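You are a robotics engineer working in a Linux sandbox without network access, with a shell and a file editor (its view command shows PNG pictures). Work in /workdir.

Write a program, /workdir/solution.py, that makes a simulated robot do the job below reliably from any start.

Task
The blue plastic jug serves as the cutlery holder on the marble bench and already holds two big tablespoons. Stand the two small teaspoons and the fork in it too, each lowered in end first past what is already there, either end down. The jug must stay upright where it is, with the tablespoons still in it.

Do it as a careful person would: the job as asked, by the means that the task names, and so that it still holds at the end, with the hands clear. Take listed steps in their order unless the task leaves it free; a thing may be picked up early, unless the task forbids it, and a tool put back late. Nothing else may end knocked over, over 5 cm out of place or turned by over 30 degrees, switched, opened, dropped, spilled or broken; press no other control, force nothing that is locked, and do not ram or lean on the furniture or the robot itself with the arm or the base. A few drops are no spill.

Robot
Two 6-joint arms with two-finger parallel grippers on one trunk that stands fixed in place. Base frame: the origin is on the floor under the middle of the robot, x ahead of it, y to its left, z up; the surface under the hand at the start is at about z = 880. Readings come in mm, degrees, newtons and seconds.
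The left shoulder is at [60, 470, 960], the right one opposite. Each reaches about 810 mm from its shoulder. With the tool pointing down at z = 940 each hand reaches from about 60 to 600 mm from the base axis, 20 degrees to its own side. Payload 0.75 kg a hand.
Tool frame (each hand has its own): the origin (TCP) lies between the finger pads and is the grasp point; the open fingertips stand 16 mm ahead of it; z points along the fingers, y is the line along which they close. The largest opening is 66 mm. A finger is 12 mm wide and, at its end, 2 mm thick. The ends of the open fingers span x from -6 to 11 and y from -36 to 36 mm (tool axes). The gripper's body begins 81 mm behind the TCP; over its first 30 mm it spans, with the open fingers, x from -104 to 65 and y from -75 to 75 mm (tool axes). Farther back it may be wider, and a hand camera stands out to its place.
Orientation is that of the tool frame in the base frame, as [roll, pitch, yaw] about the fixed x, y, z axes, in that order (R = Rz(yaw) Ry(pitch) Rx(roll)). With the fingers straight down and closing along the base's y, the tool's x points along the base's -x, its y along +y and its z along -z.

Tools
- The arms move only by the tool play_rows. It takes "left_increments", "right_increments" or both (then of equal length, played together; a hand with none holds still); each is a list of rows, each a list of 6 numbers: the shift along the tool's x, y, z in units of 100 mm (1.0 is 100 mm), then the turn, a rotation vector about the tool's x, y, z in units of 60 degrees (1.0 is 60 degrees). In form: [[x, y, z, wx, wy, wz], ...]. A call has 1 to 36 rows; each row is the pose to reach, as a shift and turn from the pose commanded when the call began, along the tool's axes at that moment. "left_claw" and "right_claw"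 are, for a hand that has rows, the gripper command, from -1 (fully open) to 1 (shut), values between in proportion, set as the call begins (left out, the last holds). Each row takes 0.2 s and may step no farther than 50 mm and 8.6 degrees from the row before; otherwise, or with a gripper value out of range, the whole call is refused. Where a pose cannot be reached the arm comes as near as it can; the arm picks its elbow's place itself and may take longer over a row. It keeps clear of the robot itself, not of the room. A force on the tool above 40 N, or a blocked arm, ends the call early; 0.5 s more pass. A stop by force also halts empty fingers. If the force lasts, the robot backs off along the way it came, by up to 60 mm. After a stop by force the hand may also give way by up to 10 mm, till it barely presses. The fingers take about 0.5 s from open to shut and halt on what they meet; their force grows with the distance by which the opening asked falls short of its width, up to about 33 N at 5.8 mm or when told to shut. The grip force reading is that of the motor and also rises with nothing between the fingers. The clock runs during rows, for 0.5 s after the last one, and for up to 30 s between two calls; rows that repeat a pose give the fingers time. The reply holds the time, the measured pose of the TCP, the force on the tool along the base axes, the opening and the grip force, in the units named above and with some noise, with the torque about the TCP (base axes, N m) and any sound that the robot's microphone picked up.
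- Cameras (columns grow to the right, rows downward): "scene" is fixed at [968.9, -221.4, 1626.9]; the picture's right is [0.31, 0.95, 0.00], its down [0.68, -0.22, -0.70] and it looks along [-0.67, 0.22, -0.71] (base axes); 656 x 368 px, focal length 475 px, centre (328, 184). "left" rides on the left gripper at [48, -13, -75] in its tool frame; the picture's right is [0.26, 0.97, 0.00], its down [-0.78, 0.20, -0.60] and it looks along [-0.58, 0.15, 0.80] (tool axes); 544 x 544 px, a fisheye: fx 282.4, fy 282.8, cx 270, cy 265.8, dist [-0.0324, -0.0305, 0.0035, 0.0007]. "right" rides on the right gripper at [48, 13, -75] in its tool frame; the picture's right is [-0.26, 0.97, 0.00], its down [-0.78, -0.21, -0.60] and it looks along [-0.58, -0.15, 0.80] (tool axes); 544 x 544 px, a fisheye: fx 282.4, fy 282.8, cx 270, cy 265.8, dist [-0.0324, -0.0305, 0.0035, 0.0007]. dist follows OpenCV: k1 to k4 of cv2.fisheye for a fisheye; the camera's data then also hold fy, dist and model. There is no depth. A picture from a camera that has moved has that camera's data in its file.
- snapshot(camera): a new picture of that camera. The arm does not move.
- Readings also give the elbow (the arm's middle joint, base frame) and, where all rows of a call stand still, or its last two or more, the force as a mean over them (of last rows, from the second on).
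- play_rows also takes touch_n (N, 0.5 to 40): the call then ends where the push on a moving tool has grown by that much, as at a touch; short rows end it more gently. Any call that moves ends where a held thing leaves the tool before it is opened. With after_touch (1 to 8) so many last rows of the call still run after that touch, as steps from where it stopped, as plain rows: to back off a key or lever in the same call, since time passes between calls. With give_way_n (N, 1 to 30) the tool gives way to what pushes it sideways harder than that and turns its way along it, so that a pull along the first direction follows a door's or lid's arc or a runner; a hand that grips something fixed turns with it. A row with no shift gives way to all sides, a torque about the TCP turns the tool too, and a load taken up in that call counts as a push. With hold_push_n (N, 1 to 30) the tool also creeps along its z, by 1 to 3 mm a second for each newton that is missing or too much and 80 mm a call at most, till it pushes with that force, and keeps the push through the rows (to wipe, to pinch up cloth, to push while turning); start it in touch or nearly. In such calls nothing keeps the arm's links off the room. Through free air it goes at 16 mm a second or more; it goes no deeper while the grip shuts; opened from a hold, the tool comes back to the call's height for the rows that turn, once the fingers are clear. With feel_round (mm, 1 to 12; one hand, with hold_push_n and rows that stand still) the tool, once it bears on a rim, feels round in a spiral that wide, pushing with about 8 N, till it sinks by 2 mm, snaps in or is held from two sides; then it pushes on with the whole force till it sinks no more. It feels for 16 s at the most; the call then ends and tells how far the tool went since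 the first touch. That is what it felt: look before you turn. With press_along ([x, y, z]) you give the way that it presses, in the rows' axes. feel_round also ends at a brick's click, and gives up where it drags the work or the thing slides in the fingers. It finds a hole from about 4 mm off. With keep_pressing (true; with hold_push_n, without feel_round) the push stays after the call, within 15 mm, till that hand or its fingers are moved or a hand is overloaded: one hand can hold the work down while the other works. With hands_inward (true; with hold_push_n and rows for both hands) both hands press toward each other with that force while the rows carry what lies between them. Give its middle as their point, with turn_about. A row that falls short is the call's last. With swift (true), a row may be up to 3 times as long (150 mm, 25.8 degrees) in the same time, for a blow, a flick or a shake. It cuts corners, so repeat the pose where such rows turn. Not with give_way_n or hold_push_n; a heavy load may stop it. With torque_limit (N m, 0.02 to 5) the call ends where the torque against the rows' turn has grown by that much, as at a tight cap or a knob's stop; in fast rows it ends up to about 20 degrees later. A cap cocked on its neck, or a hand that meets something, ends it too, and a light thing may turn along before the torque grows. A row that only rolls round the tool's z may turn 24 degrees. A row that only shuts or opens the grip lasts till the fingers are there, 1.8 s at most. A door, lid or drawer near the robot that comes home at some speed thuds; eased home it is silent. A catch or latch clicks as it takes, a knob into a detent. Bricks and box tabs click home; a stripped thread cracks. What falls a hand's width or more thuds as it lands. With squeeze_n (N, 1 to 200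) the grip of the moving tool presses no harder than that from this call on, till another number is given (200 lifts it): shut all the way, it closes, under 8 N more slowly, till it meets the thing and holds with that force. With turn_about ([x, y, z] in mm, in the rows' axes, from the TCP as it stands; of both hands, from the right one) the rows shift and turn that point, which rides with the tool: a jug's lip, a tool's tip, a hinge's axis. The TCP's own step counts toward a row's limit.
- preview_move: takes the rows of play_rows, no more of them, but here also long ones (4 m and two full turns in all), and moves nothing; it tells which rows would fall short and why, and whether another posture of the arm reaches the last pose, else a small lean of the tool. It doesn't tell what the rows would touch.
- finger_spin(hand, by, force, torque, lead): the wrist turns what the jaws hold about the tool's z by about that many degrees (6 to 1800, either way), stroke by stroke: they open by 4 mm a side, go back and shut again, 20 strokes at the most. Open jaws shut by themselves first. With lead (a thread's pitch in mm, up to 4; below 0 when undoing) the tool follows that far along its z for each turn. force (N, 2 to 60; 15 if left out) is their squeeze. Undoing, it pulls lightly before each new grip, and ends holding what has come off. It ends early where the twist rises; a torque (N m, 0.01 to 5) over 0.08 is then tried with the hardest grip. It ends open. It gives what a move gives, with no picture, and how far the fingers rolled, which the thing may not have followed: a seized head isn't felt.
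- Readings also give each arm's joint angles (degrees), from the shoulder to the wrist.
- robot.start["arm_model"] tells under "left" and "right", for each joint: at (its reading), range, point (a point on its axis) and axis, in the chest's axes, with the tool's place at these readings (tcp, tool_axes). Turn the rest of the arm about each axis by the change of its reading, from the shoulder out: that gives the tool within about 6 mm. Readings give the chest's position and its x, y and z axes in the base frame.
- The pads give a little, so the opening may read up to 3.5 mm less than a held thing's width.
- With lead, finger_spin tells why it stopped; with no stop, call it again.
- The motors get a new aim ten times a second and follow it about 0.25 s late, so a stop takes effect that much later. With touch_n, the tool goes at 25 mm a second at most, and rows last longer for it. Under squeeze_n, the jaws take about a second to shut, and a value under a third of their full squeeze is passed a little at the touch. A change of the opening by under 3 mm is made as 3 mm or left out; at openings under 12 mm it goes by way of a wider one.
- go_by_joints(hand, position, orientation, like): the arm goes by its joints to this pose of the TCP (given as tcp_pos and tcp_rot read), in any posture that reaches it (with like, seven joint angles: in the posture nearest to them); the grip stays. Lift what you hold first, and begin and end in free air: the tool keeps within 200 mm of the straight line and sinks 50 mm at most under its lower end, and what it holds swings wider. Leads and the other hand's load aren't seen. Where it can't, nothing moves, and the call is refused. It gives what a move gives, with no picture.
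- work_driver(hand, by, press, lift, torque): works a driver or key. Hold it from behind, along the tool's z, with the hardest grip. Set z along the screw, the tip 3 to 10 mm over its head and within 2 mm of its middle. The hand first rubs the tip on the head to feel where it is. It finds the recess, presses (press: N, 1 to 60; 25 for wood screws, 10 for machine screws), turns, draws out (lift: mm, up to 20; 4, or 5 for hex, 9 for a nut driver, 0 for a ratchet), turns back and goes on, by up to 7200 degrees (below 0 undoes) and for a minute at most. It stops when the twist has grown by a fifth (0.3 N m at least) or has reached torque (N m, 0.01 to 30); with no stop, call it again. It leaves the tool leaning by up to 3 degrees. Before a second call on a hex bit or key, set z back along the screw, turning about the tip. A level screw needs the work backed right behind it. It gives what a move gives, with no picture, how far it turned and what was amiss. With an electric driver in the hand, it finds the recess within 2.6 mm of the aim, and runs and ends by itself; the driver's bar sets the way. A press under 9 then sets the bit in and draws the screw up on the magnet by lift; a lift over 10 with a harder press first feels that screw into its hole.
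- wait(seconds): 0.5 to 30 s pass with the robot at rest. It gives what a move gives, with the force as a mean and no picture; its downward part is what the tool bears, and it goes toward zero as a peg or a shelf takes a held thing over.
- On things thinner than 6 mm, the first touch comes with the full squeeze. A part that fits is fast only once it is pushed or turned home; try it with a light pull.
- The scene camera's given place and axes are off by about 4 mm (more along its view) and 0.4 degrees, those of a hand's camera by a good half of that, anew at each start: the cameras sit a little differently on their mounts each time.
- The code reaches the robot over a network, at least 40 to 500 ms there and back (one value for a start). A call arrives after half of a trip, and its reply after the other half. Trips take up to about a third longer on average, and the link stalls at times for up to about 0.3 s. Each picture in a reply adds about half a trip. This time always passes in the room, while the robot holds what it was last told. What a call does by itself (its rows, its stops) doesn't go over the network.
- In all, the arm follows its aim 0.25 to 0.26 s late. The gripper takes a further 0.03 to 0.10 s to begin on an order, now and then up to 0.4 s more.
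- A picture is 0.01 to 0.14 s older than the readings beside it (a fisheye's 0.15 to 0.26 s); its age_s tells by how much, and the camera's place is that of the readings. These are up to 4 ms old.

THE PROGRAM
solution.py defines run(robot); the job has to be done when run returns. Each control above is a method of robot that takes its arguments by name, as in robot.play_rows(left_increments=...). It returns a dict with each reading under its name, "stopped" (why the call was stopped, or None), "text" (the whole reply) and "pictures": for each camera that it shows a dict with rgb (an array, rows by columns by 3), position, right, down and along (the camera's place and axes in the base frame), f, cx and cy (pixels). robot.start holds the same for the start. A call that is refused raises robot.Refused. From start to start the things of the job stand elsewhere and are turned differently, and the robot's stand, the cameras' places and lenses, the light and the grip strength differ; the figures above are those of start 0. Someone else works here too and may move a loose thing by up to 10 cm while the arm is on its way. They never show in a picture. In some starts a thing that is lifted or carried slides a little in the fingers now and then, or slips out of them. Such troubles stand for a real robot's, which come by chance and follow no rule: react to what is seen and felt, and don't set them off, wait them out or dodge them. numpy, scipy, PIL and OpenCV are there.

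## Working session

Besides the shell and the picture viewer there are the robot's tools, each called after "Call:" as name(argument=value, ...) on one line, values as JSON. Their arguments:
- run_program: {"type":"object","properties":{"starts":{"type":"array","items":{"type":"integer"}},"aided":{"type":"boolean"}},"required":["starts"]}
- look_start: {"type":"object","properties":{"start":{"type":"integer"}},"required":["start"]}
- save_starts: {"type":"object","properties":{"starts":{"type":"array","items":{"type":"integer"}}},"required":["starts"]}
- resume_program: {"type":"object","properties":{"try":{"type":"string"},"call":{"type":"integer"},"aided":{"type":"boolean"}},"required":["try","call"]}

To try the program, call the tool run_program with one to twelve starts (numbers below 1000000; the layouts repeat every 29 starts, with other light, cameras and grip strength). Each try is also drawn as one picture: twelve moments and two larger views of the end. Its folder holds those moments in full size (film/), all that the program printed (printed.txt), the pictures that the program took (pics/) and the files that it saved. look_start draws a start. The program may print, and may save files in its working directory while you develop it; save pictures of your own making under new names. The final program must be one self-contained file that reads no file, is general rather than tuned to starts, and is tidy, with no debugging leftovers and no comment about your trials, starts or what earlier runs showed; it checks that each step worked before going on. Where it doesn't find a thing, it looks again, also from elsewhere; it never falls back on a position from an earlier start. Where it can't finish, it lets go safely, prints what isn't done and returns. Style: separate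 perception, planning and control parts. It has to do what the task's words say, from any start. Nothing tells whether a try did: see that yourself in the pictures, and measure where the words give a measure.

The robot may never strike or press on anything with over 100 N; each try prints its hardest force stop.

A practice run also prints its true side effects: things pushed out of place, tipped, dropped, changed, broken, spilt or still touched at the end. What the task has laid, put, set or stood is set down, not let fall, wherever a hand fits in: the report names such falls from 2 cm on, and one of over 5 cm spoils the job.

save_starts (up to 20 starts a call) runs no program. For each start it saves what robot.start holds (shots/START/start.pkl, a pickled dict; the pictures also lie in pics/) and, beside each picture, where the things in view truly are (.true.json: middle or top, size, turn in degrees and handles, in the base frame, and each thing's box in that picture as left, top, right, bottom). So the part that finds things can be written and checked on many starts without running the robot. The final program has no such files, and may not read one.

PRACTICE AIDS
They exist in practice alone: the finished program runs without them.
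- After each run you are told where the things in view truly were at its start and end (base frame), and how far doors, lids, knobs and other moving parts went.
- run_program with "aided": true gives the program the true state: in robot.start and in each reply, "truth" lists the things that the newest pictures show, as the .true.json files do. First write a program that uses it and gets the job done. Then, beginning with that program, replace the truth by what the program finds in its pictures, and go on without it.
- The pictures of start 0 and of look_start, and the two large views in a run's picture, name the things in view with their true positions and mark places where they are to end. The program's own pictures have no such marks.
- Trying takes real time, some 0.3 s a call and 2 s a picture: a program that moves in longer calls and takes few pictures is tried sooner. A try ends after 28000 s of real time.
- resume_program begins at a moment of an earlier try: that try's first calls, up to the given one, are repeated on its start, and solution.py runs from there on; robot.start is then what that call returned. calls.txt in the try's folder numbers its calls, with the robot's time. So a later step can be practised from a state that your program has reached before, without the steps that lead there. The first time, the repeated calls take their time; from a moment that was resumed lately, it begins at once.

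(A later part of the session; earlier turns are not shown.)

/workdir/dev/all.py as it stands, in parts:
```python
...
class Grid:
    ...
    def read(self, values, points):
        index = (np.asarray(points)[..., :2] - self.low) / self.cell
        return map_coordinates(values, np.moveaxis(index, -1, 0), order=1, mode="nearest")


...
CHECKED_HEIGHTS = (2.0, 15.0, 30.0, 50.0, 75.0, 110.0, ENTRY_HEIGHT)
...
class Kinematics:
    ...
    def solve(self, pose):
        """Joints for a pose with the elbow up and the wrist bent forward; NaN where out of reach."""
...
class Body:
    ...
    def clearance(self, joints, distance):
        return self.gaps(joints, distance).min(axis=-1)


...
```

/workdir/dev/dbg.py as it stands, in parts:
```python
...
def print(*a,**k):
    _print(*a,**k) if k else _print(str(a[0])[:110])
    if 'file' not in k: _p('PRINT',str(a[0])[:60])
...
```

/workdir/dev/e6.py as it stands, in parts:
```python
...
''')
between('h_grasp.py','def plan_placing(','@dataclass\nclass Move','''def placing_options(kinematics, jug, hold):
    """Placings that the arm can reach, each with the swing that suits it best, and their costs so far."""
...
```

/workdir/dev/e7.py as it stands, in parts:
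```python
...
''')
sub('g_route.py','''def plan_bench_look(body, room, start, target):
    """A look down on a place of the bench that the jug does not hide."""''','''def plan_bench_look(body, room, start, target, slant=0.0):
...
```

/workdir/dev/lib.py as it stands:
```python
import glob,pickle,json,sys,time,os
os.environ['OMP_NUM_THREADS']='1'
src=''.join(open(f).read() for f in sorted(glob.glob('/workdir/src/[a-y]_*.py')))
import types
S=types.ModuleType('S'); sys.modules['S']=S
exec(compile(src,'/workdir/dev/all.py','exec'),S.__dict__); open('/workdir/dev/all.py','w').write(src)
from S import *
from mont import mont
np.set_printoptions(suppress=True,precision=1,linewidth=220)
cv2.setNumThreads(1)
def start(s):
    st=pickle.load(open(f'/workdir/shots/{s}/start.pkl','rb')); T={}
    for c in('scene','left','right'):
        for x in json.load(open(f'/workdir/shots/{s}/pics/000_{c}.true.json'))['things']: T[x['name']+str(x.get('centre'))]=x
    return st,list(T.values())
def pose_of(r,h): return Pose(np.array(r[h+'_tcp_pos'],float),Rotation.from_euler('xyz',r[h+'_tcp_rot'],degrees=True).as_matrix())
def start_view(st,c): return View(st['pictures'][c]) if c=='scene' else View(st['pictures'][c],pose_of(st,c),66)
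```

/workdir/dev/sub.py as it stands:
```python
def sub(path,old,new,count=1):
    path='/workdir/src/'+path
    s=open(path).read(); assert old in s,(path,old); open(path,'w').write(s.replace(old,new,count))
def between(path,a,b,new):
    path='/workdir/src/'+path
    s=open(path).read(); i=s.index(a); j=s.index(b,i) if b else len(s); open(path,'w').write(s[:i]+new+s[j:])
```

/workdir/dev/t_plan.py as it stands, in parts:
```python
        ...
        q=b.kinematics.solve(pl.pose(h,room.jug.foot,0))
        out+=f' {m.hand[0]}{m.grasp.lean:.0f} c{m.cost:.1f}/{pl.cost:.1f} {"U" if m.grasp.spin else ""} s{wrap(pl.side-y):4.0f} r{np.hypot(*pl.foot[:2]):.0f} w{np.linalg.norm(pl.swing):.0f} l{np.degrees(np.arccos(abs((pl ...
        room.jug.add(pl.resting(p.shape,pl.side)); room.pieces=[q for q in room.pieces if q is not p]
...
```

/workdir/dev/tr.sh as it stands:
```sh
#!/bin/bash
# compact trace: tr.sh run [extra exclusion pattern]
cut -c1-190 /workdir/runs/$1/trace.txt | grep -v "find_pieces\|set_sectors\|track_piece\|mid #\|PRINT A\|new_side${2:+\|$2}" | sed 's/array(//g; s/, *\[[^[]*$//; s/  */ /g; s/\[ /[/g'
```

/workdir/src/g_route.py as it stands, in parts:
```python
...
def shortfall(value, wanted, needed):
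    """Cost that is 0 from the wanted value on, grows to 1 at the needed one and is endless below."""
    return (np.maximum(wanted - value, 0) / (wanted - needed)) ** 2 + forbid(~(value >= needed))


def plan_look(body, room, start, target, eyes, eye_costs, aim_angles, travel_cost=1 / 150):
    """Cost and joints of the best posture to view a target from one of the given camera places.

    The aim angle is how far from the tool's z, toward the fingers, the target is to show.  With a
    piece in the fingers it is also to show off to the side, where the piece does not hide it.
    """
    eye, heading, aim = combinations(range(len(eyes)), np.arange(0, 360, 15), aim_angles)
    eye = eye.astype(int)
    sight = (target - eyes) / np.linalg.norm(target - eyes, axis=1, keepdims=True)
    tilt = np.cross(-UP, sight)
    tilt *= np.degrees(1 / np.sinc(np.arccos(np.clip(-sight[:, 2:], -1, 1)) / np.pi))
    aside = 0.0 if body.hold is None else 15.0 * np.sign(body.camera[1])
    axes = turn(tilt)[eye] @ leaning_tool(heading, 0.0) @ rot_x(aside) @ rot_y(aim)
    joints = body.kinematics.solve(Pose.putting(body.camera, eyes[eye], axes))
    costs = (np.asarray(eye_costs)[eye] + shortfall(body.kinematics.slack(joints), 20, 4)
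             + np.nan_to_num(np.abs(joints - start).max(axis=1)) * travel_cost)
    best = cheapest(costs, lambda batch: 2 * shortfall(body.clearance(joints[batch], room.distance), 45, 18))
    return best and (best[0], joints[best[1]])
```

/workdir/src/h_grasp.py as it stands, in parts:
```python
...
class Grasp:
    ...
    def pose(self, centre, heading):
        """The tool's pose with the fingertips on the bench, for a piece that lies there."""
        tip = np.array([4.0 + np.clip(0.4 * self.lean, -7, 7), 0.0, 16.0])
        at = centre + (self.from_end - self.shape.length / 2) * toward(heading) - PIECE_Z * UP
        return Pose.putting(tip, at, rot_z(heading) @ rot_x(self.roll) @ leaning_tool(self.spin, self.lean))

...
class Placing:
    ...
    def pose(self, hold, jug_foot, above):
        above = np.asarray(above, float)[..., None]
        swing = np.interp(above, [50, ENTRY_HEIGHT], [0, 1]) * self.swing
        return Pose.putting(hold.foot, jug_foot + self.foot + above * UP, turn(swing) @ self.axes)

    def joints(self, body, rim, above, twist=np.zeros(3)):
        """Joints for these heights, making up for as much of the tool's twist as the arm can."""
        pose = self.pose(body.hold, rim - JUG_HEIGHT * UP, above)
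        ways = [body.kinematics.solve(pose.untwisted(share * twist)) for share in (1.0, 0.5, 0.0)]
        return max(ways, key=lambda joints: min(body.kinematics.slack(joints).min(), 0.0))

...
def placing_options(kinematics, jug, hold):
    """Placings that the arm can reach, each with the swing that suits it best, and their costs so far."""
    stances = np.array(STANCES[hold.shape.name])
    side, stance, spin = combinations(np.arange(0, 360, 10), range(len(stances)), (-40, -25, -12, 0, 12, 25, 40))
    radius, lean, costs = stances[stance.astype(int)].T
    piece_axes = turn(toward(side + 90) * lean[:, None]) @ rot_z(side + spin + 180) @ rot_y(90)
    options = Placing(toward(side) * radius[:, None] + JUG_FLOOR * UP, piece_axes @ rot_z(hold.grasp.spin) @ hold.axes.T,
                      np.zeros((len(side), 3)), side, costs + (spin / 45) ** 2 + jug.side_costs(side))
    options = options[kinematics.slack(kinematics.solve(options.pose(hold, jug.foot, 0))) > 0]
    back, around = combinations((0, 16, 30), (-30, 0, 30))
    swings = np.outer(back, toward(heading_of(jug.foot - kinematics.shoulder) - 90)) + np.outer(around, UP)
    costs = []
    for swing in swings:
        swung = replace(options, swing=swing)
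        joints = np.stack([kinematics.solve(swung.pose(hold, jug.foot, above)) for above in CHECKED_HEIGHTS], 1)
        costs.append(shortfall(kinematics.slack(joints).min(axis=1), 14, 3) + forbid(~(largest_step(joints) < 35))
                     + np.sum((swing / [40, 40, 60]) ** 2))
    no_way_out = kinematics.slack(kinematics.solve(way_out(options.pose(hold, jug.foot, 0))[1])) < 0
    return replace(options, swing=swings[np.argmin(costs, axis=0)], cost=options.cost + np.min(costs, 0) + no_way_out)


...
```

```bash
cd /workdir; python3 dev/sum.py 020 | cut -c1-330; grep "plan_move\|STOP\|touch_down err" runs/020_start22/trace.txt | sed -n '/plan_move right/,$p' | cut -c1-170 | head -40
```

```text
11 r21 p-4 dt3 z0 e13|r27 p0 dt1 z0 e4|r22 p dt-1 z0 e-1
    end: t945 t946 f978 T moved [2, 2] [ 517] calls 352
20 r21 p0 dt0 z-1 e6|r27 p1 dt1 z0 e6|r26 p dt2 z0 e2
    end: t945 t946 f978 T moved [3, 0] [ 294] calls 182
21 r27 p-1 dt2 z0 e-1|r27 p2 dt-5 z18 e23|r22 p dt-3 z8 e-5
    end: t926 t936 f977 T moved [1, 3] [ 382] calls 225
22 r21 p0 dt1 z-1 e5|r27 p-1 dt-0 z0 e9|!right arm stopped: stopped in row 2 |!right arm stopped: stopped in row 4 |!right arm stopped: stopped in row 8 |!right arm stopped: stopped in row 2 |!right arm stopped: stopped in row 4 |!right arm stopped: stopped in row 4 |!right arm stopped: stopped in row 4 |!right arm stopped: stop
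    end: t945 t945 f978 T moved [2, 0] [1096] calls 574
23 !teaspoon cannot be taken where it li|r24 p2 dt0 z5 e8|!e is no way into the jug for the tea|r21 p3 dt-1 z11 e0|r26 p dt1 z0 e-8
    end: t943 t944 f979 T moved [1, 0] [ 589] calls 366
24 !e is nothing in the left hand.|r18 p8 dt-1 z0 e-5|r24 p5 dt-7 z0 e-2|r26 p dt1 z0 e6
    end: t945 t945 f978 T moved [1, 0] [ 593] calls 354
25 r27 p1 dt2 z0 e6|r21 p1 dt-1 z0 e8|r26 p dt0 z0 e-0
    end: t945 t946 f978 T moved [1, 1] [ 413] calls 256
26 r24 p3 dt-5 z0 e5|r27 p0 dt-0 z0 e4|r26 p dt-6 z0 e2
    end: t927 t943 f979 T moved [1, 3] [ 280] calls 184
27 r21 p-2 dt4 z-1 e5|r27 p-3 dt3 z0 e9|r26 p dt-3 z2 e16
    end: t938 t929 f978 T moved [2, 1] [ 538] calls 314
28 r27 p1 dt2 z-1 e2|r27 p2 dt0 z0 e-3|r22 p dt2 z0 e-0
    end: t945 t928 f979 T moved [10, 6] [ 372] calls 223
[  319] plan_move right c8.0 from100 lean0 spin0 roll0 f(380,-230,75)0.00 
[  353] touch_down err [ 1.5 -0.1 -2.1] from [-0.2 -1.7 12.5]
[  378] touch_down err [ 1.8 -1.2  0.5] from [ 0.7 -0.7 14.3]
[  387] plan_move right c4.8 from68 lean48.0 spin0.0 roll0.0  
[  420] touch_down err [-0.1  0.5 -1. ] from [-1.5  0.2 13.8]
[  456]   call 258 play_rows STOP stopped in row 2 (right hand): the force on the tool passed its limit at 40 N (the reading []
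[  457] touch_down err [0.1 3.2 5.9] from [-0.5  2.2 20.5]
[  458]   call 260 play_rows STOP stopped in row 4 (right hand): the force on the tool passed its limit at 40 N (the reading []
[  462]   call 262 play_rows STOP stopped in row 8 (right hand): the force on the tool passed its limit at 40 N (the reading []
[  494] touch_down err [ 1.   0.6 -1.4] from [ 0.4 -1.  12.2]
[  527] plan_move right c6.8 from68 lean48.0 spin0.0 roll0.0  
[  562] touch_down err [-0.9 -0.8 -1.4] from [-2.2  0.5 14.3]
[  594]   call 325 play_rows STOP stopped in row 2 (right hand): the force on the tool passed its limit at 40 N (the reading []
[  596] touch_down err [-1.9  3.4  4.9] from [-2.   2.7 17.2]
[  597]   call 327 play_rows STOP stopped in row 4 (right hand): the force on the tool passed its limit at 40 N (the reading []
[  600]   call 329 play_rows STOP stopped in row 4 (right hand): the force on the tool passed its limit at 40 N (the reading []
[  602]   call 331 play_rows STOP stopped in row 4 (right hand): the force on the tool passed its limit at 40 N (the reading []
[  605]   call 333 play_rows STOP stopped in row 3 (right hand): the force on the tool passed its limit at 40 N (the reading []
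[  608]   call 335 play_rows STOP stopped in row 4 (right hand): the force on the tool passed its limit at 40 N (the reading []
[  640] touch_down err [ 0.6  0.6 -2.1] from [-1.9 -0.1 14.6]
[  673] plan_move right c11.0 from100 lean0 spin0 roll0 f(380,-230,105)0.00 (2.0s)
[  708] touch_down err [ 1.8  0.1 -2. ] from [ 0.6  0.4 14.1]
[  733] touch_down err [-0.5  1.8  0.2] from [-1.7  0.3 12.7]
[  742] plan_move right c8.6 from118 lean48.0 spin180.0 roll0.0  
[  782] touch_down err [ 0.5 -1.4 -1.6] from [ 0.7 -1.2 13.5]
[  808]   call 438 play_rows STOP stopped in row 4 (right hand): the force on the tool passed its limit at 40 N (the reading []
[  811]   call 440 play_rows STOP stopped in row 7 (right hand): the force on the tool passed its limit at 40 N (the reading []
[  841] touch_down err [ 0.2  0.2 -1.6] from [ 0.3  0.2 13.9]
[  872] plan_move left c8.2 from118 lean48.0 spin180.0 roll0.0  
[  905] touch_down err [ 3.4 -2.6 -0. ] from [ 3.3 -2.6  3. ]
[  945] touch_down err [-5.3  2.8 -0.1] from [-7.1  5.   9.2]
[  951]   call 503 play_rows STOP stopped in row 4 (left hand): the force on the tool passed its limit at 40 N (the readings []
[  954]   call 505 play_rows STOP stopped in row 4 (left hand): the force on the tool passed its limit at 40 N (the readings []
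[  984] plan_move left c10.3 from118 lean48.0 spin180.0 roll0.0  
[ 1023] touch_down err [-0.  -0.9 -0.4] from [ 0.1 -0.8 14.2]
[ 1074] touch_down err [ 1.4 -1.1 -1.2] from [ 0.9 -0.8 22.3]
```

```bash
cd /workdir; cat dev/t_force.py; grep -m3 STOP runs/020_start22/printed.txt runs/020_start22/calls.txt | cut -c1-400; sed -n '256,263p' runs/020_start22/calls.txt | cut -c1-300; python3 - <<'EOF'
import pickle,numpy as np
np.set_printoptions(suppress=True,precision=1,linewidth=200)
R=pickle.load(open('/workdir/runs/020_start22/steps.pkl','rb'))
for r in R:
    if 436<r['t']<470 or 800<r['t']<815 or 935<r['t']<960: print(r['t'],r['h'][0],r['who'][-3:],r['p'],r['q'],r['F'],r['T'])
EOF
dev/tr.sh 020_start22 | sed -n '/\[387\]/,/\[494\]/p' | cut -c1-220
```

```text
import pickle,sys,glob,numpy as np
R=[dict(r,run=f[14:-10]) for a in sys.argv[1:] for f in glob.glob(f'/workdir/runs/{a}_*/steps.pkl') for r in pickle.load(open(f,'rb'))]
e=np.array([r['q'][2] for r in R]); F=np.array([np.linalg.norm(r['F']) for r in R])
for lo in range(20,150,10):
    m=(e>=lo)&(e<lo+10)
    if m.any(): print(lo,m.sum(),np.percentile(F[m],[50,95,100]).round())
for i in np.argsort(-F)[:8]: print(R[i]['run'],R[i]['t'],R[i]['who'][-3:],R[i]['q'],R[i]['F'])
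256 453.1 s play_rows
257 454.4 s play_rows
258 455.8 s play_rows
259 456.9 s go_by_joints
260 458.5 s play_rows
261 459.6 s go_by_joints
262 462.1 s play_rows
263 463.2 s go_by_joints
441.2 r ['carry_to_jug', 'go', 'follow'] [ 383.3   53.8 1145.3] [ 55.   22.2  57.3  13.4  50.9 154. ] [-5.0, -5.0, 0.7] [-0.38, 0.15, 0.02]
444.5 r ['stand_in_jug', 'lower_into_jug', 'follow'] [ 394.2   65.2 1114.6] [ 55.   29.1  49.   11.4  57.7 156.4] [-16.1, -24.9, -14.5] [0.36, -0.17, -0.01]
447.1 r ['stand_in_jug', 'lower_into_jug', 'follow'] [ 399.1   77.8 1087.7] [ 55.5  38.   36.1   9.6  67.6 158.2] [-19.6, -29.0, -14.5] [0.33, -0.18, 0.01]
449.6 r ['stand_in_jug', 'lower_into_jug', 'follow'] [ 404.4   82.6 1070.3] [ 55.2  44.4  26.6   9.9  73.8 158.9] [-14.1, -18.8, -9.9] [0.22, -0.25, -0.11]
451.9 r ['stand_in_jug', 'lower_into_jug', 'follow'] [ 407.    85.2 1035.8] [ 54.9  44.   33.5  10.9  68.9 157.7] [19.6, 29.5, 9.7] [-0.33, 0.13, 0.02]
453.1 r ['_touch', 'touch_down', 'aim_at'] [ 407.4   85.6 1034.6] [ 54.9  44.   33.9  10.9  68.6 157.6] [19.3, 29.9, 9.4] [-0.36, 0.13, 0.0]
454.4 r ['_touch', 'touch_down', 'aim_at'] [ 407.7   85.7 1031.6] [ 54.9  43.9  34.5  11.   68.  157.4] [19.9, 30.0, 9.9] [-0.37, 0.15, 0.0]
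800.2 r ['stand_in_jug', 'lower_into_jug', 'follow'] [ 393.2   64.5 1103.5] [ 55.   29.2  50.5  11.7  57.3 155.7] [-16.5, -23.8, -13.3] [0.33, -0.17, -0.03]
803.0 r ['stand_in_jug', 'lower_into_jug', 'follow'] [ 399.2   76.7 1082.4] [ 55.6  37.7  37.4   9.2  66.9 158.4] [-19.1, -28.8, -14.9] [0.29, -0.12, -0.02]
805.5 r ['stand_in_jug', 'lower_into_jug', 'follow'] [ 406.9   84.1 1045.9] [ 55.1  46.   27.4   9.8  73.5 159. ] [3.9, 5.3, 7.4] [-0.26, 0.28, 0.12]
935.7 l ['_touch', 'touch_down', 'aim_at'] [ 367.4 -186.7  900.6] [ 62.3  58.8  35.5  14.4  42.2 -18.2] [1.5, -3.4, 5.1] [0.42, 0.13, -0.09]
937.0 l ['_touch', 'touch_down', 'aim_at'] [ 367.7 -186.8  898.7] [ 62.3  58.9  35.8  14.6  41.8 -18.3] [4.8, -9.6, 4.1] [0.34, 0.1, -0.09]
938.2 l ['_touch', 'touch_down', 'aim_at'] [ 367.8 -186.8  898.2] [ 62.2  58.9  35.9  14.6  41.6 -18.4] [3.9, -8.6, 5.2] [0.37, 0.07, -0.06]
939.5 l ['_touch', 'touch_down', 'aim_at'] [ 368.1 -187.2  898.1] [ 62.2  58.9  36.   14.7  41.3 -18.5] [4.2, -7.4, 6.2] [0.45, 0.11, -0.04]
940.8 l ['_touch', 'touch_down', 'aim_at'] [ 368.6 -188.1  897.8] [ 62.2  58.9  36.3  14.9  40.7 -18.7] [0.4, -1.0, 6.3] [0.26, 0.03, -0.03]
942.0 l ['_touch', 'touch_down', 'aim_at'] [ 368.8 -188.6  897.5] [ 62.2  58.9  36.4  15.1  40.3 -18.8] [6.5, -11.7, 8.3] [0.44, 0.09, -0.06]
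943.3 l ['_touch', 'touch_down', 'aim_at'] [ 369.  -188.8  897.5] [ 62.2  58.7  37.   15.4  39.6 -19.2] [9.7, -17.6, 9.9] [0.35, 0.01, -0.07]
944.6 l ['_touch', 'touch_down', 'aim_at'] [ 368.9 -188.7  897.5] [ 62.2  58.7  37.   15.4  39.6 -19.2] [0.5, -1.5, 3.7] [-0.43, -0.22, 0.09]
949.5 l ['lay_down', 'slide', 'follow'] [ 377.5 -195.9  957.2] [ 62.2  59.1  26.6  11.9  45.5 -15.7] [-16.7, 29.3, -3.0] [-0.33, -0.05, 0.04]
[387] plan_move right c4.8 from68 lean48.0 spin0.0 roll0.0 
[420] touch_down err [-0.1 0.5 -1. ] from [-1.5 0.2 13.8]
[420] steps 1.8 1.9 1.9 1.6 1.6 1.8 1.7 1.8 0.6 0.1 -0.0 | F 6 5 6 6 7 7 7 6 7 10 11 8
[423] grip right 0.0 -> 8.1 F24.5 at [381.3 -263. 904.1] [4.1, -0.2, 7.6] q[12. 5. 132. 75. 46. -121.] 
[425] held #41 w 8.1 model [388.3 -232.4 936.1] true-model [-3.3 5.4 -6.1] dyaw-0 dtilt-1 [927.0, 934.0] jug [415.0, 69.0]
[436] fit_rim #42 ([411.8, 64.4, 1005.3]), [-3.1, -0.9, -4.7])
[441] held #43 w 8.1 model [392.2 71.8 1115.7] true-model [-2.2 6.2 -1.7] dyaw-1 dtilt1 [1018.0, 1209.0] jug [415.0, 69.0]
[441] rim #44 [413.3 63. 1004.1] [0.5 0.3 0. ] 10/17
[444] rim #45 [413.9 63.4 1010.6] [1.2 0.5 0. ] 14/26
[447] rim #46 [416.3 63.6 1011.6] [1.6 -0.4 -0.1] 23/38
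[450] rim #47 [417.5 62.4 1012.1] [1.1 -0.9 -0.1] 25/39
[456] call 258 play_rows STOP stopped in row 2 (right hand): the force on the tool passed its limit at 40 N (the reading []
[457] touch_down err [0.1 3.2 5.9] from [-0.5 2.2 20.5]
[457] steps 1.2 3.0 | F 10 9 10
[457] PRINT Setback: the right arm stopped: stopped in row 2 (right hand
[458] call 260 play_rows STOP stopped in row 4 (right hand): the force on the tool passed its limit at 40 N (the reading []
[460] PRINT Setback: the right arm stopped: stopped in row 4 (right hand
[462] call 262 play_rows STOP stopped in row 8 (right hand): the force on the tool passed its limit at 40 N (the reading []
[463] PRINT Setback: the right arm stopped: stopped in row 8 (right hand
[494] touch_down err [1. 0.6 -1.4] from [0.4 -1. 12.2]
```

```bash
cd /workdir; python3 dev/t_force.py 017 018 019 020; python3 - <<'EOF'
import pickle,glob,numpy as np
for f in sorted(glob.glob('/workdir/runs/0[12][0789]_*/steps.pkl')):
    R=pickle.load(open(f,'rb')); o=f[14:-10]
    for h in('left','right'):
        e=np.array([r['q'][2] for r in R if r['h']==h]); F=np.array([np.linalg.norm(r['F']) for r in R if r['h']==h]); free=np.array([not('touch_down' in r['who'] or 'take' in r['who'][-4:] or 'lay_down' in r['who']) for r in R if r['h']==h])
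        o+=' | '+' '.join(f'{F[m].max():3.0f}' if (m:=(e>=a)&(e<b)&free).any() else '  -' for a,b in((0,40),(40,50),(50,60),(60,70),(70,85),(85,180)))
    print(o)
EOF
```

```text
20 35 [26. 34. 41.]
30 244 [30. 37. 38.]
40 569 [27. 35. 38.]
50 600 [23. 30. 34.]
60 701 [10. 26. 29.]
70 557 [ 9. 23. 25.]
80 547 [ 8. 19. 22.]
90 754 [ 8. 18. 22.]
100 583 [ 7. 17. 21.]
110 274 [ 7. 16. 23.]
120 277 [ 7. 15. 25.]
130 277 [ 7. 15. 25.]
140 87 [ 7. 15. 22.]
020_start22 593.3 ['stand_in_jug', 'lower_into_jug', 'follow'] [ 55.   46.1  29.8  10.7  72.  158.1] [22.1, 32.8, 9.0]
020_start25 382.5 ['stand_in_jug', 'lower_into_jug', 'follow'] [ 44.3  42.8  43.1  22.   54.4 148.3] [27.8, 25.7, 5.8]
020_start23 163.0 ['stand_in_jug', 'lower_into_jug', 'follow'] [ 45.7  43.1  39.5  18.2  72.6 144.4] [25.6, -27.2, 7.2]
020_start22 447.1 ['stand_in_jug', 'lower_into_jug', 'follow'] [ 55.5  38.   36.1   9.6  67.6 158.2] [-19.6, -29.0, -14.5]
020_start22 588.4 ['stand_in_jug', 'lower_into_jug', 'follow'] [ 55.3  39.3  33.3   9.7  69.8 158.5] [-18.8, -29.1, -15.3]
020_start22 803.0 ['stand_in_jug', 'lower_into_jug', 'follow'] [ 55.6  37.7  37.4   9.2  66.9 158.4] [-19.1, -28.8, -14.9]
019_start13 144.2 ['_touch', 'touch_down', 'aim_at'] [ 52.8  45.2  34.8 -32.5 109.8 -77.2] [21.5, -29.8, 7.4]
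020_start21 362.0 ['_touch', 'touch_down', 'aim_at'] [  67.5   46.9   34.1  -40.5   90.5 -100.3] [12.7, 34.5, 6.7]
018_start0 |  36  35  30  28  24  19 |   -   7  24   -   8  15
018_start1 |  32  29  28  26  23  16 |   -   -   -   -   -  12
018_start10 |  29  29  28  24  19  18 |  33  31   4   -  21  16
018_start3 |   -  28  28  24  21  15 |   5  37  31   -  20  20
018_start4 |  34  35  29  27  23  17 |   -  27  25  23  14  16
018_start6 |   -  33  29  26  23  20 |  32  31  28  25  15  13
018_start7 |  30  29  28  24  19  16 |  36  37  30  26  22  15
018_start8 |  31  27  27  23  23  18 |  30  34  34   -  19  15
019_start11 |  33   -  28  27  22  18 |   -  31   -  24   -  15
019_start12 |  33  31  30  27  23  17 |  34  27  25   -   -  16
019_start13 |  33  33  28  28  25  19 |   -   -  24   9  18  16
019_start14 |   -  29  27  22  22  17 |  32  32  29  27  22  15
019_start15 |  31  33  27  26   -  15 |  35  35  30  21   -  14
019_start16 |  32  30  30  26   9  17 |   -  31  30  27  10  15
019_start17 |  30  29  29  25  17  16 |  10  11  27  25  25  17
019_start18 |  29  30  30  28  22  17 |   -   9   -   -   -  13
019_start19 |  32  33  28  26  20  16 |  12  34  27   -  21  19
019_start8 |  31  32  30  24  24  16 |  35  28  15   -   -  15
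020_start11 |  35  33  31  29  20  15 |   -  32   -  16   -  16
020_start20 |  31  30  24  25  22  16 |  33  31  30   -  25  15
020_start21 |  30  29  25  23  23  14 |  36  29   -   -   -  15
020_start22 |  33  30  29  26  21  20 |  41  33  32  26  23  17
020_start23 |  38  33  30  22  17  18 |  30   -  21  24  20  15
020_start24 |  33  32  30   5  23  18 |   7   -   -  23   -  16
020_start25 |  32  32  29  27  17  18 |   7  38  29  28  21  16
020_start26 |   -  26  26  25  23  18 |  35   -   -   -   -  15
020_start27 |  19  31  28  26  23  15 |  31   8  25  25   -  14
020_start28 |  29  32  21  20  22  15 |  32  36  29  23  16  15
```

```bash
cd /workdir/dev; python3 - <<'EOF'
from sub import *
sub('h_grasp.py','''                     + np.sum((swing / [40, 40, 60]) ** 2))''','''                     + stretch_cost(joints) + np.sum((swing / [40, 40, 60]) ** 2))''')
sub('g_route.py','def plan_look','''def stretch_cost(joints):
    """What it costs to straighten the elbow on these paths; there the joints' friction reads as a large force."""
    return W * np.minimum(shortfall(joints[..., 2].min(axis=1), 56, 0) * 56 ** 2 / 14 ** 2, CAP)


import os; W=float(os.environ.get('W',1)); CAP=float(os.environ.get('CAP',9))
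def plan_look''')
s=open('t_plan.py').read()
s=s.replace("g{b.clearance(q,room.things_distance):.0f}'","g{b.clearance(q,room.things_distance):.0f} E{b.kinematics.solve(pl.pose(h,room.jug.foot,CHECKED_HEIGHTS))[:,2].min():.0f}'")
open('t_plan.py','w').write(s)
EOF
(W=0 python3 t_plan.py 0 29 > /tmp/a.txt & W=2 python3 t_plan.py 0 29 > /tmp/b.txt; wait); for f in a b; do sed 's/  */ /g; s/ w[0-9]* l[0-9]*//g; s/R([^)]*)/R/g; s/ c[0-9.]*\// c/g; s/ e[0-9]*//; s/ [0-9]*s$//' /tmp/$f.txt; echo; done
```

```text
 0 | t NONE | t NONE | f R l37 c10.0 s 88 r22 g4 E49
 1 | t NONE | t NONE | f R l37 c7.2 U s 117 r22 g2 E72
 2 | t NONE | t NONE | f R l37 c5.5 s-150 r22 g-4 E75
 3 | t R l48 c7.8 s-134 r21 g-2 E58 | t l48 c5.4 s -74 r27 g4 E74 | f l48 c7.7 s-164 r22 g8 E63
 4 | t l48 c8.5 s 72 r18 g8 E48 | t R l48 c10.0 s 102 r24 g5 E51 | f NONE
 5 | t l48 c5.9 s-145 r18 g1 E76 | t l48 c5.0 s -75 r27 g4 E75 | f R l48 c4.7 U s 105 r26 g4 E58
 6 | t l43 c5.9 s -81 r24 g-0 E63 | t l37 c12.5 s -41 r18 g6 E92 | f R l48 c4.6 U s-121 r22 g6 E57
 7 | t R l48 c10.2 s 67 r18 g7 E48 | t R l43 c17.3 s 77 r18 g3 E54 | f NONE
 8 | t NONE | t NONE | f r37 c12.4 U s -51 r13 g1 E69
 9 | t l48 c5.8 s 177 r21 g-0 E53 | t R l48 c5.5 s 107 r27 g0 E53 | f R l48 c7.1 s-133 r22 g3 E57
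10 | t NONE | t NONE | f R l37 c7.7 s 164 r22 g-2 E46
11 | t l37 c12.4 s 58 r18 g2 E57 | t R l43 c9.8 s 108 r24 g2 E51 | f R l43 c9.3 U s 128 r22 g6 E52
12 | t l48 c11.4 s 58 r18 g4 E51 | t l48 c9.9 s -42 r18 g7 E49 | f R l48 c10.7 s 108 r13 g5 E53
13 | t l48 c8.1 s 75 r18 g9 E43 | t l48 c12.0 s 95 r18 g3 E46 | f R l43 c9.0 s 145 r22 g5 E60
14 | t NONE | t NONE | f R r37 c6.8 s-171 r17 g-1 E44
15 | t NONE | t NONE | f NONE
16 | t l43 c5.9 s -83 r24 g-0 E52 | t R l43 c10.9 s -43 r18 g6 E48 | f r48 c4.9 U s 97 r26 g4 E48
17 | t l48 c4.9 s 104 r27 g3 E61 | t l48 c7.2 s 164 r18 g-2 E53 | f r43 c7.6 U s-146 r22 g-3 E71
18 | t R l48 c7.1 s-144 r18 g0 E83 | t l48 c8.5 s -94 r21 g-3 E53 | f R l48 c4.6 s 146 r22 g1 E57
19 | t R l48 c5.8 s 117 r27 g5 E54 | t R l48 c10.3 s 87 r18 g7 E73 | f R l48 c7.7 s 157 r22 g8 E57
21 | t NONE | t NONE | f R l43 c2.3 s-137 r26 g5 E76
22 | t l48 c8.8 s 72 r21 g8 E70 | t R l48 c8.7 s 112 r21 g6 E45 | f R l48 c7.1 U s 162 r22 g3 E55
23 | t NONE | t NONE | f NONE
24 | t NONE | t NONE | f R l43 c2.4 s-144 r26 g5 E73
25 | t NONE | t NONE | f NONE
26 | t l48 c4.8 s 99 r27 g4 E73 | t l48 c4.6 s -81 r27 g3 E78 | f l48 c1.7 U s 159 r22 g7 E74
27 | t R l43 c6.4 s -86 r27 g-1 E58 | t R l43 c10.5 s -46 r18 g8 E53 | f R r37 c8.2 s 94 r13 g7 E48
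28 | t l48 c8.6 s 86 r14 g7 E49 | t R l43 c14.5 s 66 r18 g1 E55 | f R l48 c10.3 U s -34 r17 g7 E52

 0 | t NONE | t NONE | f R l37 c10.1 s 88 r22 g4 E73
 1 | t NONE | t NONE | f R l37 c7.2 U s 117 r22 g2 E72
 2 | t NONE | t NONE | f R l37 c5.5 s-150 r22 g-4 E75
 3 | t R l48 c7.8 s-134 r21 g-2 E58 | t l48 c5.4 s -74 r27 g4 E74 | f l48 c7.7 s-164 r22 g8 E63
 4 | t l48 c8.6 s 72 r18 g8 E73 | t R l48 c10.2 s 102 r24 g5 E75 | f NONE
 5 | t l48 c5.9 s-145 r18 g1 E76 | t l48 c5.0 s -75 r27 g4 E75 | f R l48 c4.7 U s 105 r26 g4 E58
 6 | t l43 c5.9 s -81 r24 g-0 E63 | t l37 c12.5 s -41 r18 g6 E92 | f R l48 c4.6 U s-121 r22 g6 E57
 7 | t R l48 c10.3 s 67 r18 g7 E73 | t R l43 c17.3 s 77 r18 g3 E54 | f NONE
 8 | t NONE | t NONE | f r37 c12.4 U s -51 r13 g1 E69
 9 | t l48 c5.9 s 177 r21 g-0 E53 | t R l48 c5.6 s 107 r27 g0 E53 | f R l48 c7.1 s-133 r22 g3 E57
10 | t NONE | t NONE | f R l37 c7.7 s 164 r22 g-2 E71
11 | t l37 c12.4 s 58 r18 g2 E57 | t R l43 c10.0 s 108 r24 g2 E75 | f R l43 c9.4 U s 128 r22 g6 E52
12 | t l48 c11.5 s 58 r18 g4 E76 | t l48 c10.1 s -42 r18 g7 E74 | f R l48 c10.8 s 108 r13 g5 E53
13 | t l48 c8.2 s 75 r18 g9 E70 | t l48 c12.2 s 95 r18 g3 E72 | f R l43 c9.0 s 145 r22 g5 E60
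14 | t NONE | t NONE | f R r37 c6.8 s-171 r17 g-1 E70
15 | t NONE | t NONE | f NONE
16 | t l43 c6.0 s -83 r24 g-0 E52 | t R l43 c11.1 s -43 r18 g6 E73 | f r48 c5.0 U s 97 r26 g4 E74
17 | t l48 c4.9 s 104 r27 g3 E61 | t l48 c7.2 s 164 r21 g-3 E54 | f r43 c7.3 U s-146 r22 g-3 E71
18 | t R l48 c7.1 s-144 r18 g0 E83 | t l48 c8.6 s -94 r21 g-3 E53 | f R l48 c4.6 s 146 r22 g1 E57
19 | t R l48 c5.8 s 117 r27 g5 E54 | t R l48 c10.3 s 87 r18 g7 E73 | f R l48 c7.7 s 157 r22 g8 E57
21 | t NONE | t NONE | f R l43 c2.3 s-137 r26 g5 E76
22 | t l43 c8.7 s 72 r18 g8 E76 | t R l48 c8.7 s 102 r27 g3 E73 | f R l43 c5.3 U s 142 r22 g6 E56
23 | t NONE | t NONE | f NONE
24 | t NONE | t NONE | f R l43 c2.4 s-144 r26 g5 E73
25 | t NONE | t NONE | f NONE
26 | t l48 c4.8 s 99 r27 g4 E73 | t l48 c4.6 s -81 r27 g3 E78 | f l48 c1.7 U s 159 r22 g7 E74
27 | t R l43 c6.4 s -86 r27 g-1 E58 | t R l43 c10.6 s -46 r18 g8 E53 | f R r37 c8.3 s 74 r17 g9 E72
28 | t l48 c8.8 s 86 r14 g7 E74 | t R l43 c14.5 s 66 r18 g1 E55 | f R l48 c10.4 U s -34 r17 g7 E77
```

```bash
cd /workdir/dev; python3 - <<'EOF'
from sub import *
sub('g_route.py','W * np.minimum(shortfall(joints[..., 2].min(axis=1), 56, 0) * 56 ** 2 / 14 ** 2, CAP)','W * np.maximum((56 - np.nan_to_num(joints[..., 2]).min(axis=1)) / 14, 0) ** 2')
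EOF
(W=0 python3 t_plan.py 0 29 > /tmp/a.txt & W=2 python3 t_plan.py 0 29 > /tmp/b.txt; wait); for f in a b; do sed 's/  */ /g; s/ w[0-9]* l[0-9]*//g; s/R([^)]*)/R/g; s/ c[0-9.]*\// c/g; s/ e[0-9]*//; s/ [0-9]*s$//; s/ s *-*[0-9]* r/ r/g' /tmp/$f.txt > /tmp/$f.2; done; paste -d'\n' /tmp/a.2 /tmp/b.2
```

```text
 0 | t l48 c6.5 r27 g5 E33 | t l48 c9.7 r18 g9 E38 | f R l48 c7.7 U r22 g3 E36
 0 | t l43 c8.1 r27 g5 E43 | t l43 c12.4 r18 g5 E53 | f R l48 c8.4 U r22 g3 E47
 1 | t l48 c7.6 r21 g-3 E34 | t l37 c9.1 r18 g6 E64 | f l48 c7.0 r22 g4 E32
 1 | t l43 c8.5 r18 g8 E52 | t R l48 c9.3 r27 g3 E52 | f l43 c3.9 r22 g6 E52
 2 | t R l48 c5.3 r21 g-3 E32 | t R l48 c5.1 r21 g-1 E58 | f r37 c4.5 U r26 g9 E30
 2 | t R l37 c9.9 r24 g-2 E47 | t R l48 c6.9 r24 g0 E61 | f R l48 c5.0 r22 g-1 E48
 3 | t R l48 c6.1 r21 g-1 E53 | t l48 c5.1 r27 g4 E74 | f l48 c5.2 r17 g1 E51
 3 | t R l48 c6.2 r21 g-1 E53 | t l48 c5.1 r27 g4 E74 | f l48 c5.2 r17 g2 E58
 4 | t l48 c7.0 r21 g0 E36 | t R l48 c4.7 r27 g4 E44 | f r48 c4.2 r22 g-1 E36
 4 | t l43 c6.2 r27 g-2 E70 | t R l48 c8.9 r21 g-2 E46 | f r48 c4.3 r22 g1 E54
 5 | t l48 c4.9 r27 g4 E65 | t l48 c4.9 r21 g-1 E75 | f r48 c4.9 U r22 g7 E30
 5 | t l48 c4.9 r27 g4 E65 | t l48 c4.9 r21 g-1 E75 | f R l43 c3.0 U r26 g9 E77
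 6 | t l48 c5.3 r24 g-2 E56 | t l43 c6.1 r27 g6 E68 | f r37 c5.3 r26 g6 E35
 6 | t l48 c5.3 r24 g-2 E56 | t l43 c6.1 r27 g6 E68 | f r37 c8.5 r26 g4 E45
 7 | t R l48 c5.1 r27 g2 E48 | t R l48 c6.2 r27 g5 E36 | f r48 c3.6 U r22 g5 E31
 7 | t R l48 c5.5 r27 g6 E56 | t R l48 c8.2 r18 g7 E54 | f r43 c7.7 U r22 g1 E39
 8 | t R l48 c5.8 r21 g1 E60 | t l48 c5.0 r27 g2 E52 | f r43 c9.0 U r26 g5 E44
 8 | t R l48 c5.8 r21 g1 E60 | t l48 c5.2 r27 g2 E52 | f r37 c9.4 U r26 g5 E53
 9 | t l48 c5.3 r24 g-2 E45 | t R l48 c5.1 r27 g5 E48 | f R l48 c1.3 r22 g8 E53
 9 | t l48 c5.3 r27 g5 E73 | t R l48 c5.5 r24 g-2 E54 | f R l48 c3.8 r22 g-1 E56
10 | t l48 c5.0 r27 g3 E51 | t R l48 c5.2 r21 g0 E42 | f r43 c4.1 r26 g2 E24
10 | t l43 c6.4 r24 g-0 E56 | t R l48 c6.9 r21 g1 E45 | f r37 c9.8 r26 g-2 E36
11 | t R l48 c6.4 r18 g-1 E37 | t R l48 c4.8 r27 g6 E40 | f R l48 c7.8 U r22 g8 E33
11 | t R l48 c8.3 r21 g-2 E46 | t R l48 c5.2 r27 g6 E68 | f R l48 c7.9 r22 g8 E54
12 | t l48 c5.4 r27 g5 E48 | t l48 c5.2 r27 g5 E51 | f r43 c6.2 r22 g5 E33
12 | t l48 c6.0 r27 g5 E48 | t l48 c5.5 r27 g5 E51 | f r37 c9.9 r22 g2 E42
13 | t l48 c6.2 r24 g-1 E24 | t l48 c5.5 r27 g7 E45 | f R l48 c6.6 r22 g8 E42
13 | t l43 c6.3 r27 g0 E72 | t l48 c9.1 r21 g-2 E48 | f R l48 c7.8 r22 g8 E53
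14 | t r48 c5.9 r21 g-3 E48 | t R l43 c6.9 r27 g-1 E31 | f r37 c3.7 U r26 g9 E33
14 | t r48 c6.5 r21 g-3 E48 | t R l37 c10.9 r27 g-1 E46 | f r48 c4.4 U r22 g4 E56
15 | t l48 c9.5 r18 g7 E35 | t l37 c8.6 r18 g6 E50 | f R r48 c1.7 r26 g6 E27
15 | t l48 c8.6 r27 g5 E41 | t l37 c12.0 r18 g6 E64 | f R r43 c2.6 r26 g6 E53
16 | t l48 c5.3 r24 g-2 E45 | t R l48 c5.5 r27 g6 E73 | f r43 c1.8 U r26 g7 E39
16 | t l43 c6.0 r24 g-0 E52 | t R l48 c7.1 r21 g-2 E53 | f r48 c1.8 U r26 g6 E62
17 | t l48 c4.9 r27 g3 E61 | t l48 c5.0 r21 g0 E48 | f r48 c1.7 U r26 g6 E43
17 | t l48 c4.9 r27 g3 E61 | t l48 c5.2 r21 g0 E73 | f r48 c1.9 U r26 g6 E58
18 | t R l48 c5.1 r27 g5 E46 | t l48 c4.3 r21 g-1 E37 | f R l48 c2.0 U r26 g6 E61
18 | t R l48 c5.3 r27 g5 E71 | t l48 c4.5 r21 g-1 E67 | f R l48 c2.0 U r26 g6 E61
19 | t R l48 c5.2 r24 g-2 E46 | t R l48 c5.1 r27 g6 E53 | f R l48 c4.9 r22 g6 E42
19 | t R l48 c6.4 r18 g-1 E54 | t R l48 c4.9 r27 g6 E53 | f R l48 c8.2 r26 g6 E71
21 | t R l48 c4.5 r27 g4 E57 | t l48 c4.3 r21 g-0 E39 | f r48 c5.8 r22 g8 E31
21 | t R l48 c4.5 r27 g4 E57 | t l48 c7.3 r24 g-2 E40 | f R l48 c2.0 r26 g6 E69
22 | t l48 c4.6 r21 g-1 E48 | t R l48 c6.0 r27 g3 E49 | f R r48 c6.8 r22 g4 E33
22 | t l48 c6.5 r21 g-0 E50 | t R l48 c5.0 r27 g3 E73 | f R r43 c10.6 r22 g0 E45
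23 | t R l48 c4.3 r21 g-1 E31 | t R l48 c5.4 r24 g-3 E35 | f r37 c3.7 r26 g8 E57
23 | t R l48 c9.3 r24 g-2 E35 | t R l48 c9.8 r24 g-3 E35 | f r37 c3.7 r26 g8 E57
24 | t l48 c5.3 r27 g4 E46 | t l48 c4.2 r21 g0 E41 | f R l48 c1.8 U r22 g7 E30
24 | t l48 c6.4 r24 g-1 E42 | t l48 c5.4 r21 g-2 E64 | f R l37 c3.9 U r26 g9 E54
25 | t l48 c4.9 r27 g3 E29 | t R l48 c5.2 r21 g2 E32 | f R r37 c3.7 r26 g2 E29
25 | t l43 c7.6 r27 g-2 E48 | t R l48 c10.6 r24 g-1 E36 | f R l48 c7.3 r22 g5 E48
26 | t l48 c4.8 r27 g4 E73 | t l48 c4.6 r27 g3 E78 | f l48 c1.2 U r22 g8 E69
26 | t l48 c4.8 r27 g4 E73 | t l48 c4.6 r27 g3 E78 | f l48 c1.2 U r22 g8 E69
27 | t R l48 c6.2 r21 g-1 E54 | t R l48 c5.2 r27 g4 E51 | f R r48 c1.9 U r26 g6 E40
27 | t R l48 c6.2 r21 g-1 E54 | t R l48 c5.3 r27 g4 E75 | f R r43 c2.0 U r26 g7 E55
28 | t l48 c5.0 r27 g3 E58 | t R l43 c7.0 r24 g7 E36 | f r48 c1.7 r22 g6 E39
28 | t l48 c5.0 r27 g3 E58 | t R l48 c8.1 r18 g7 E54 | f r43 c2.7 r22 g6 E51
```

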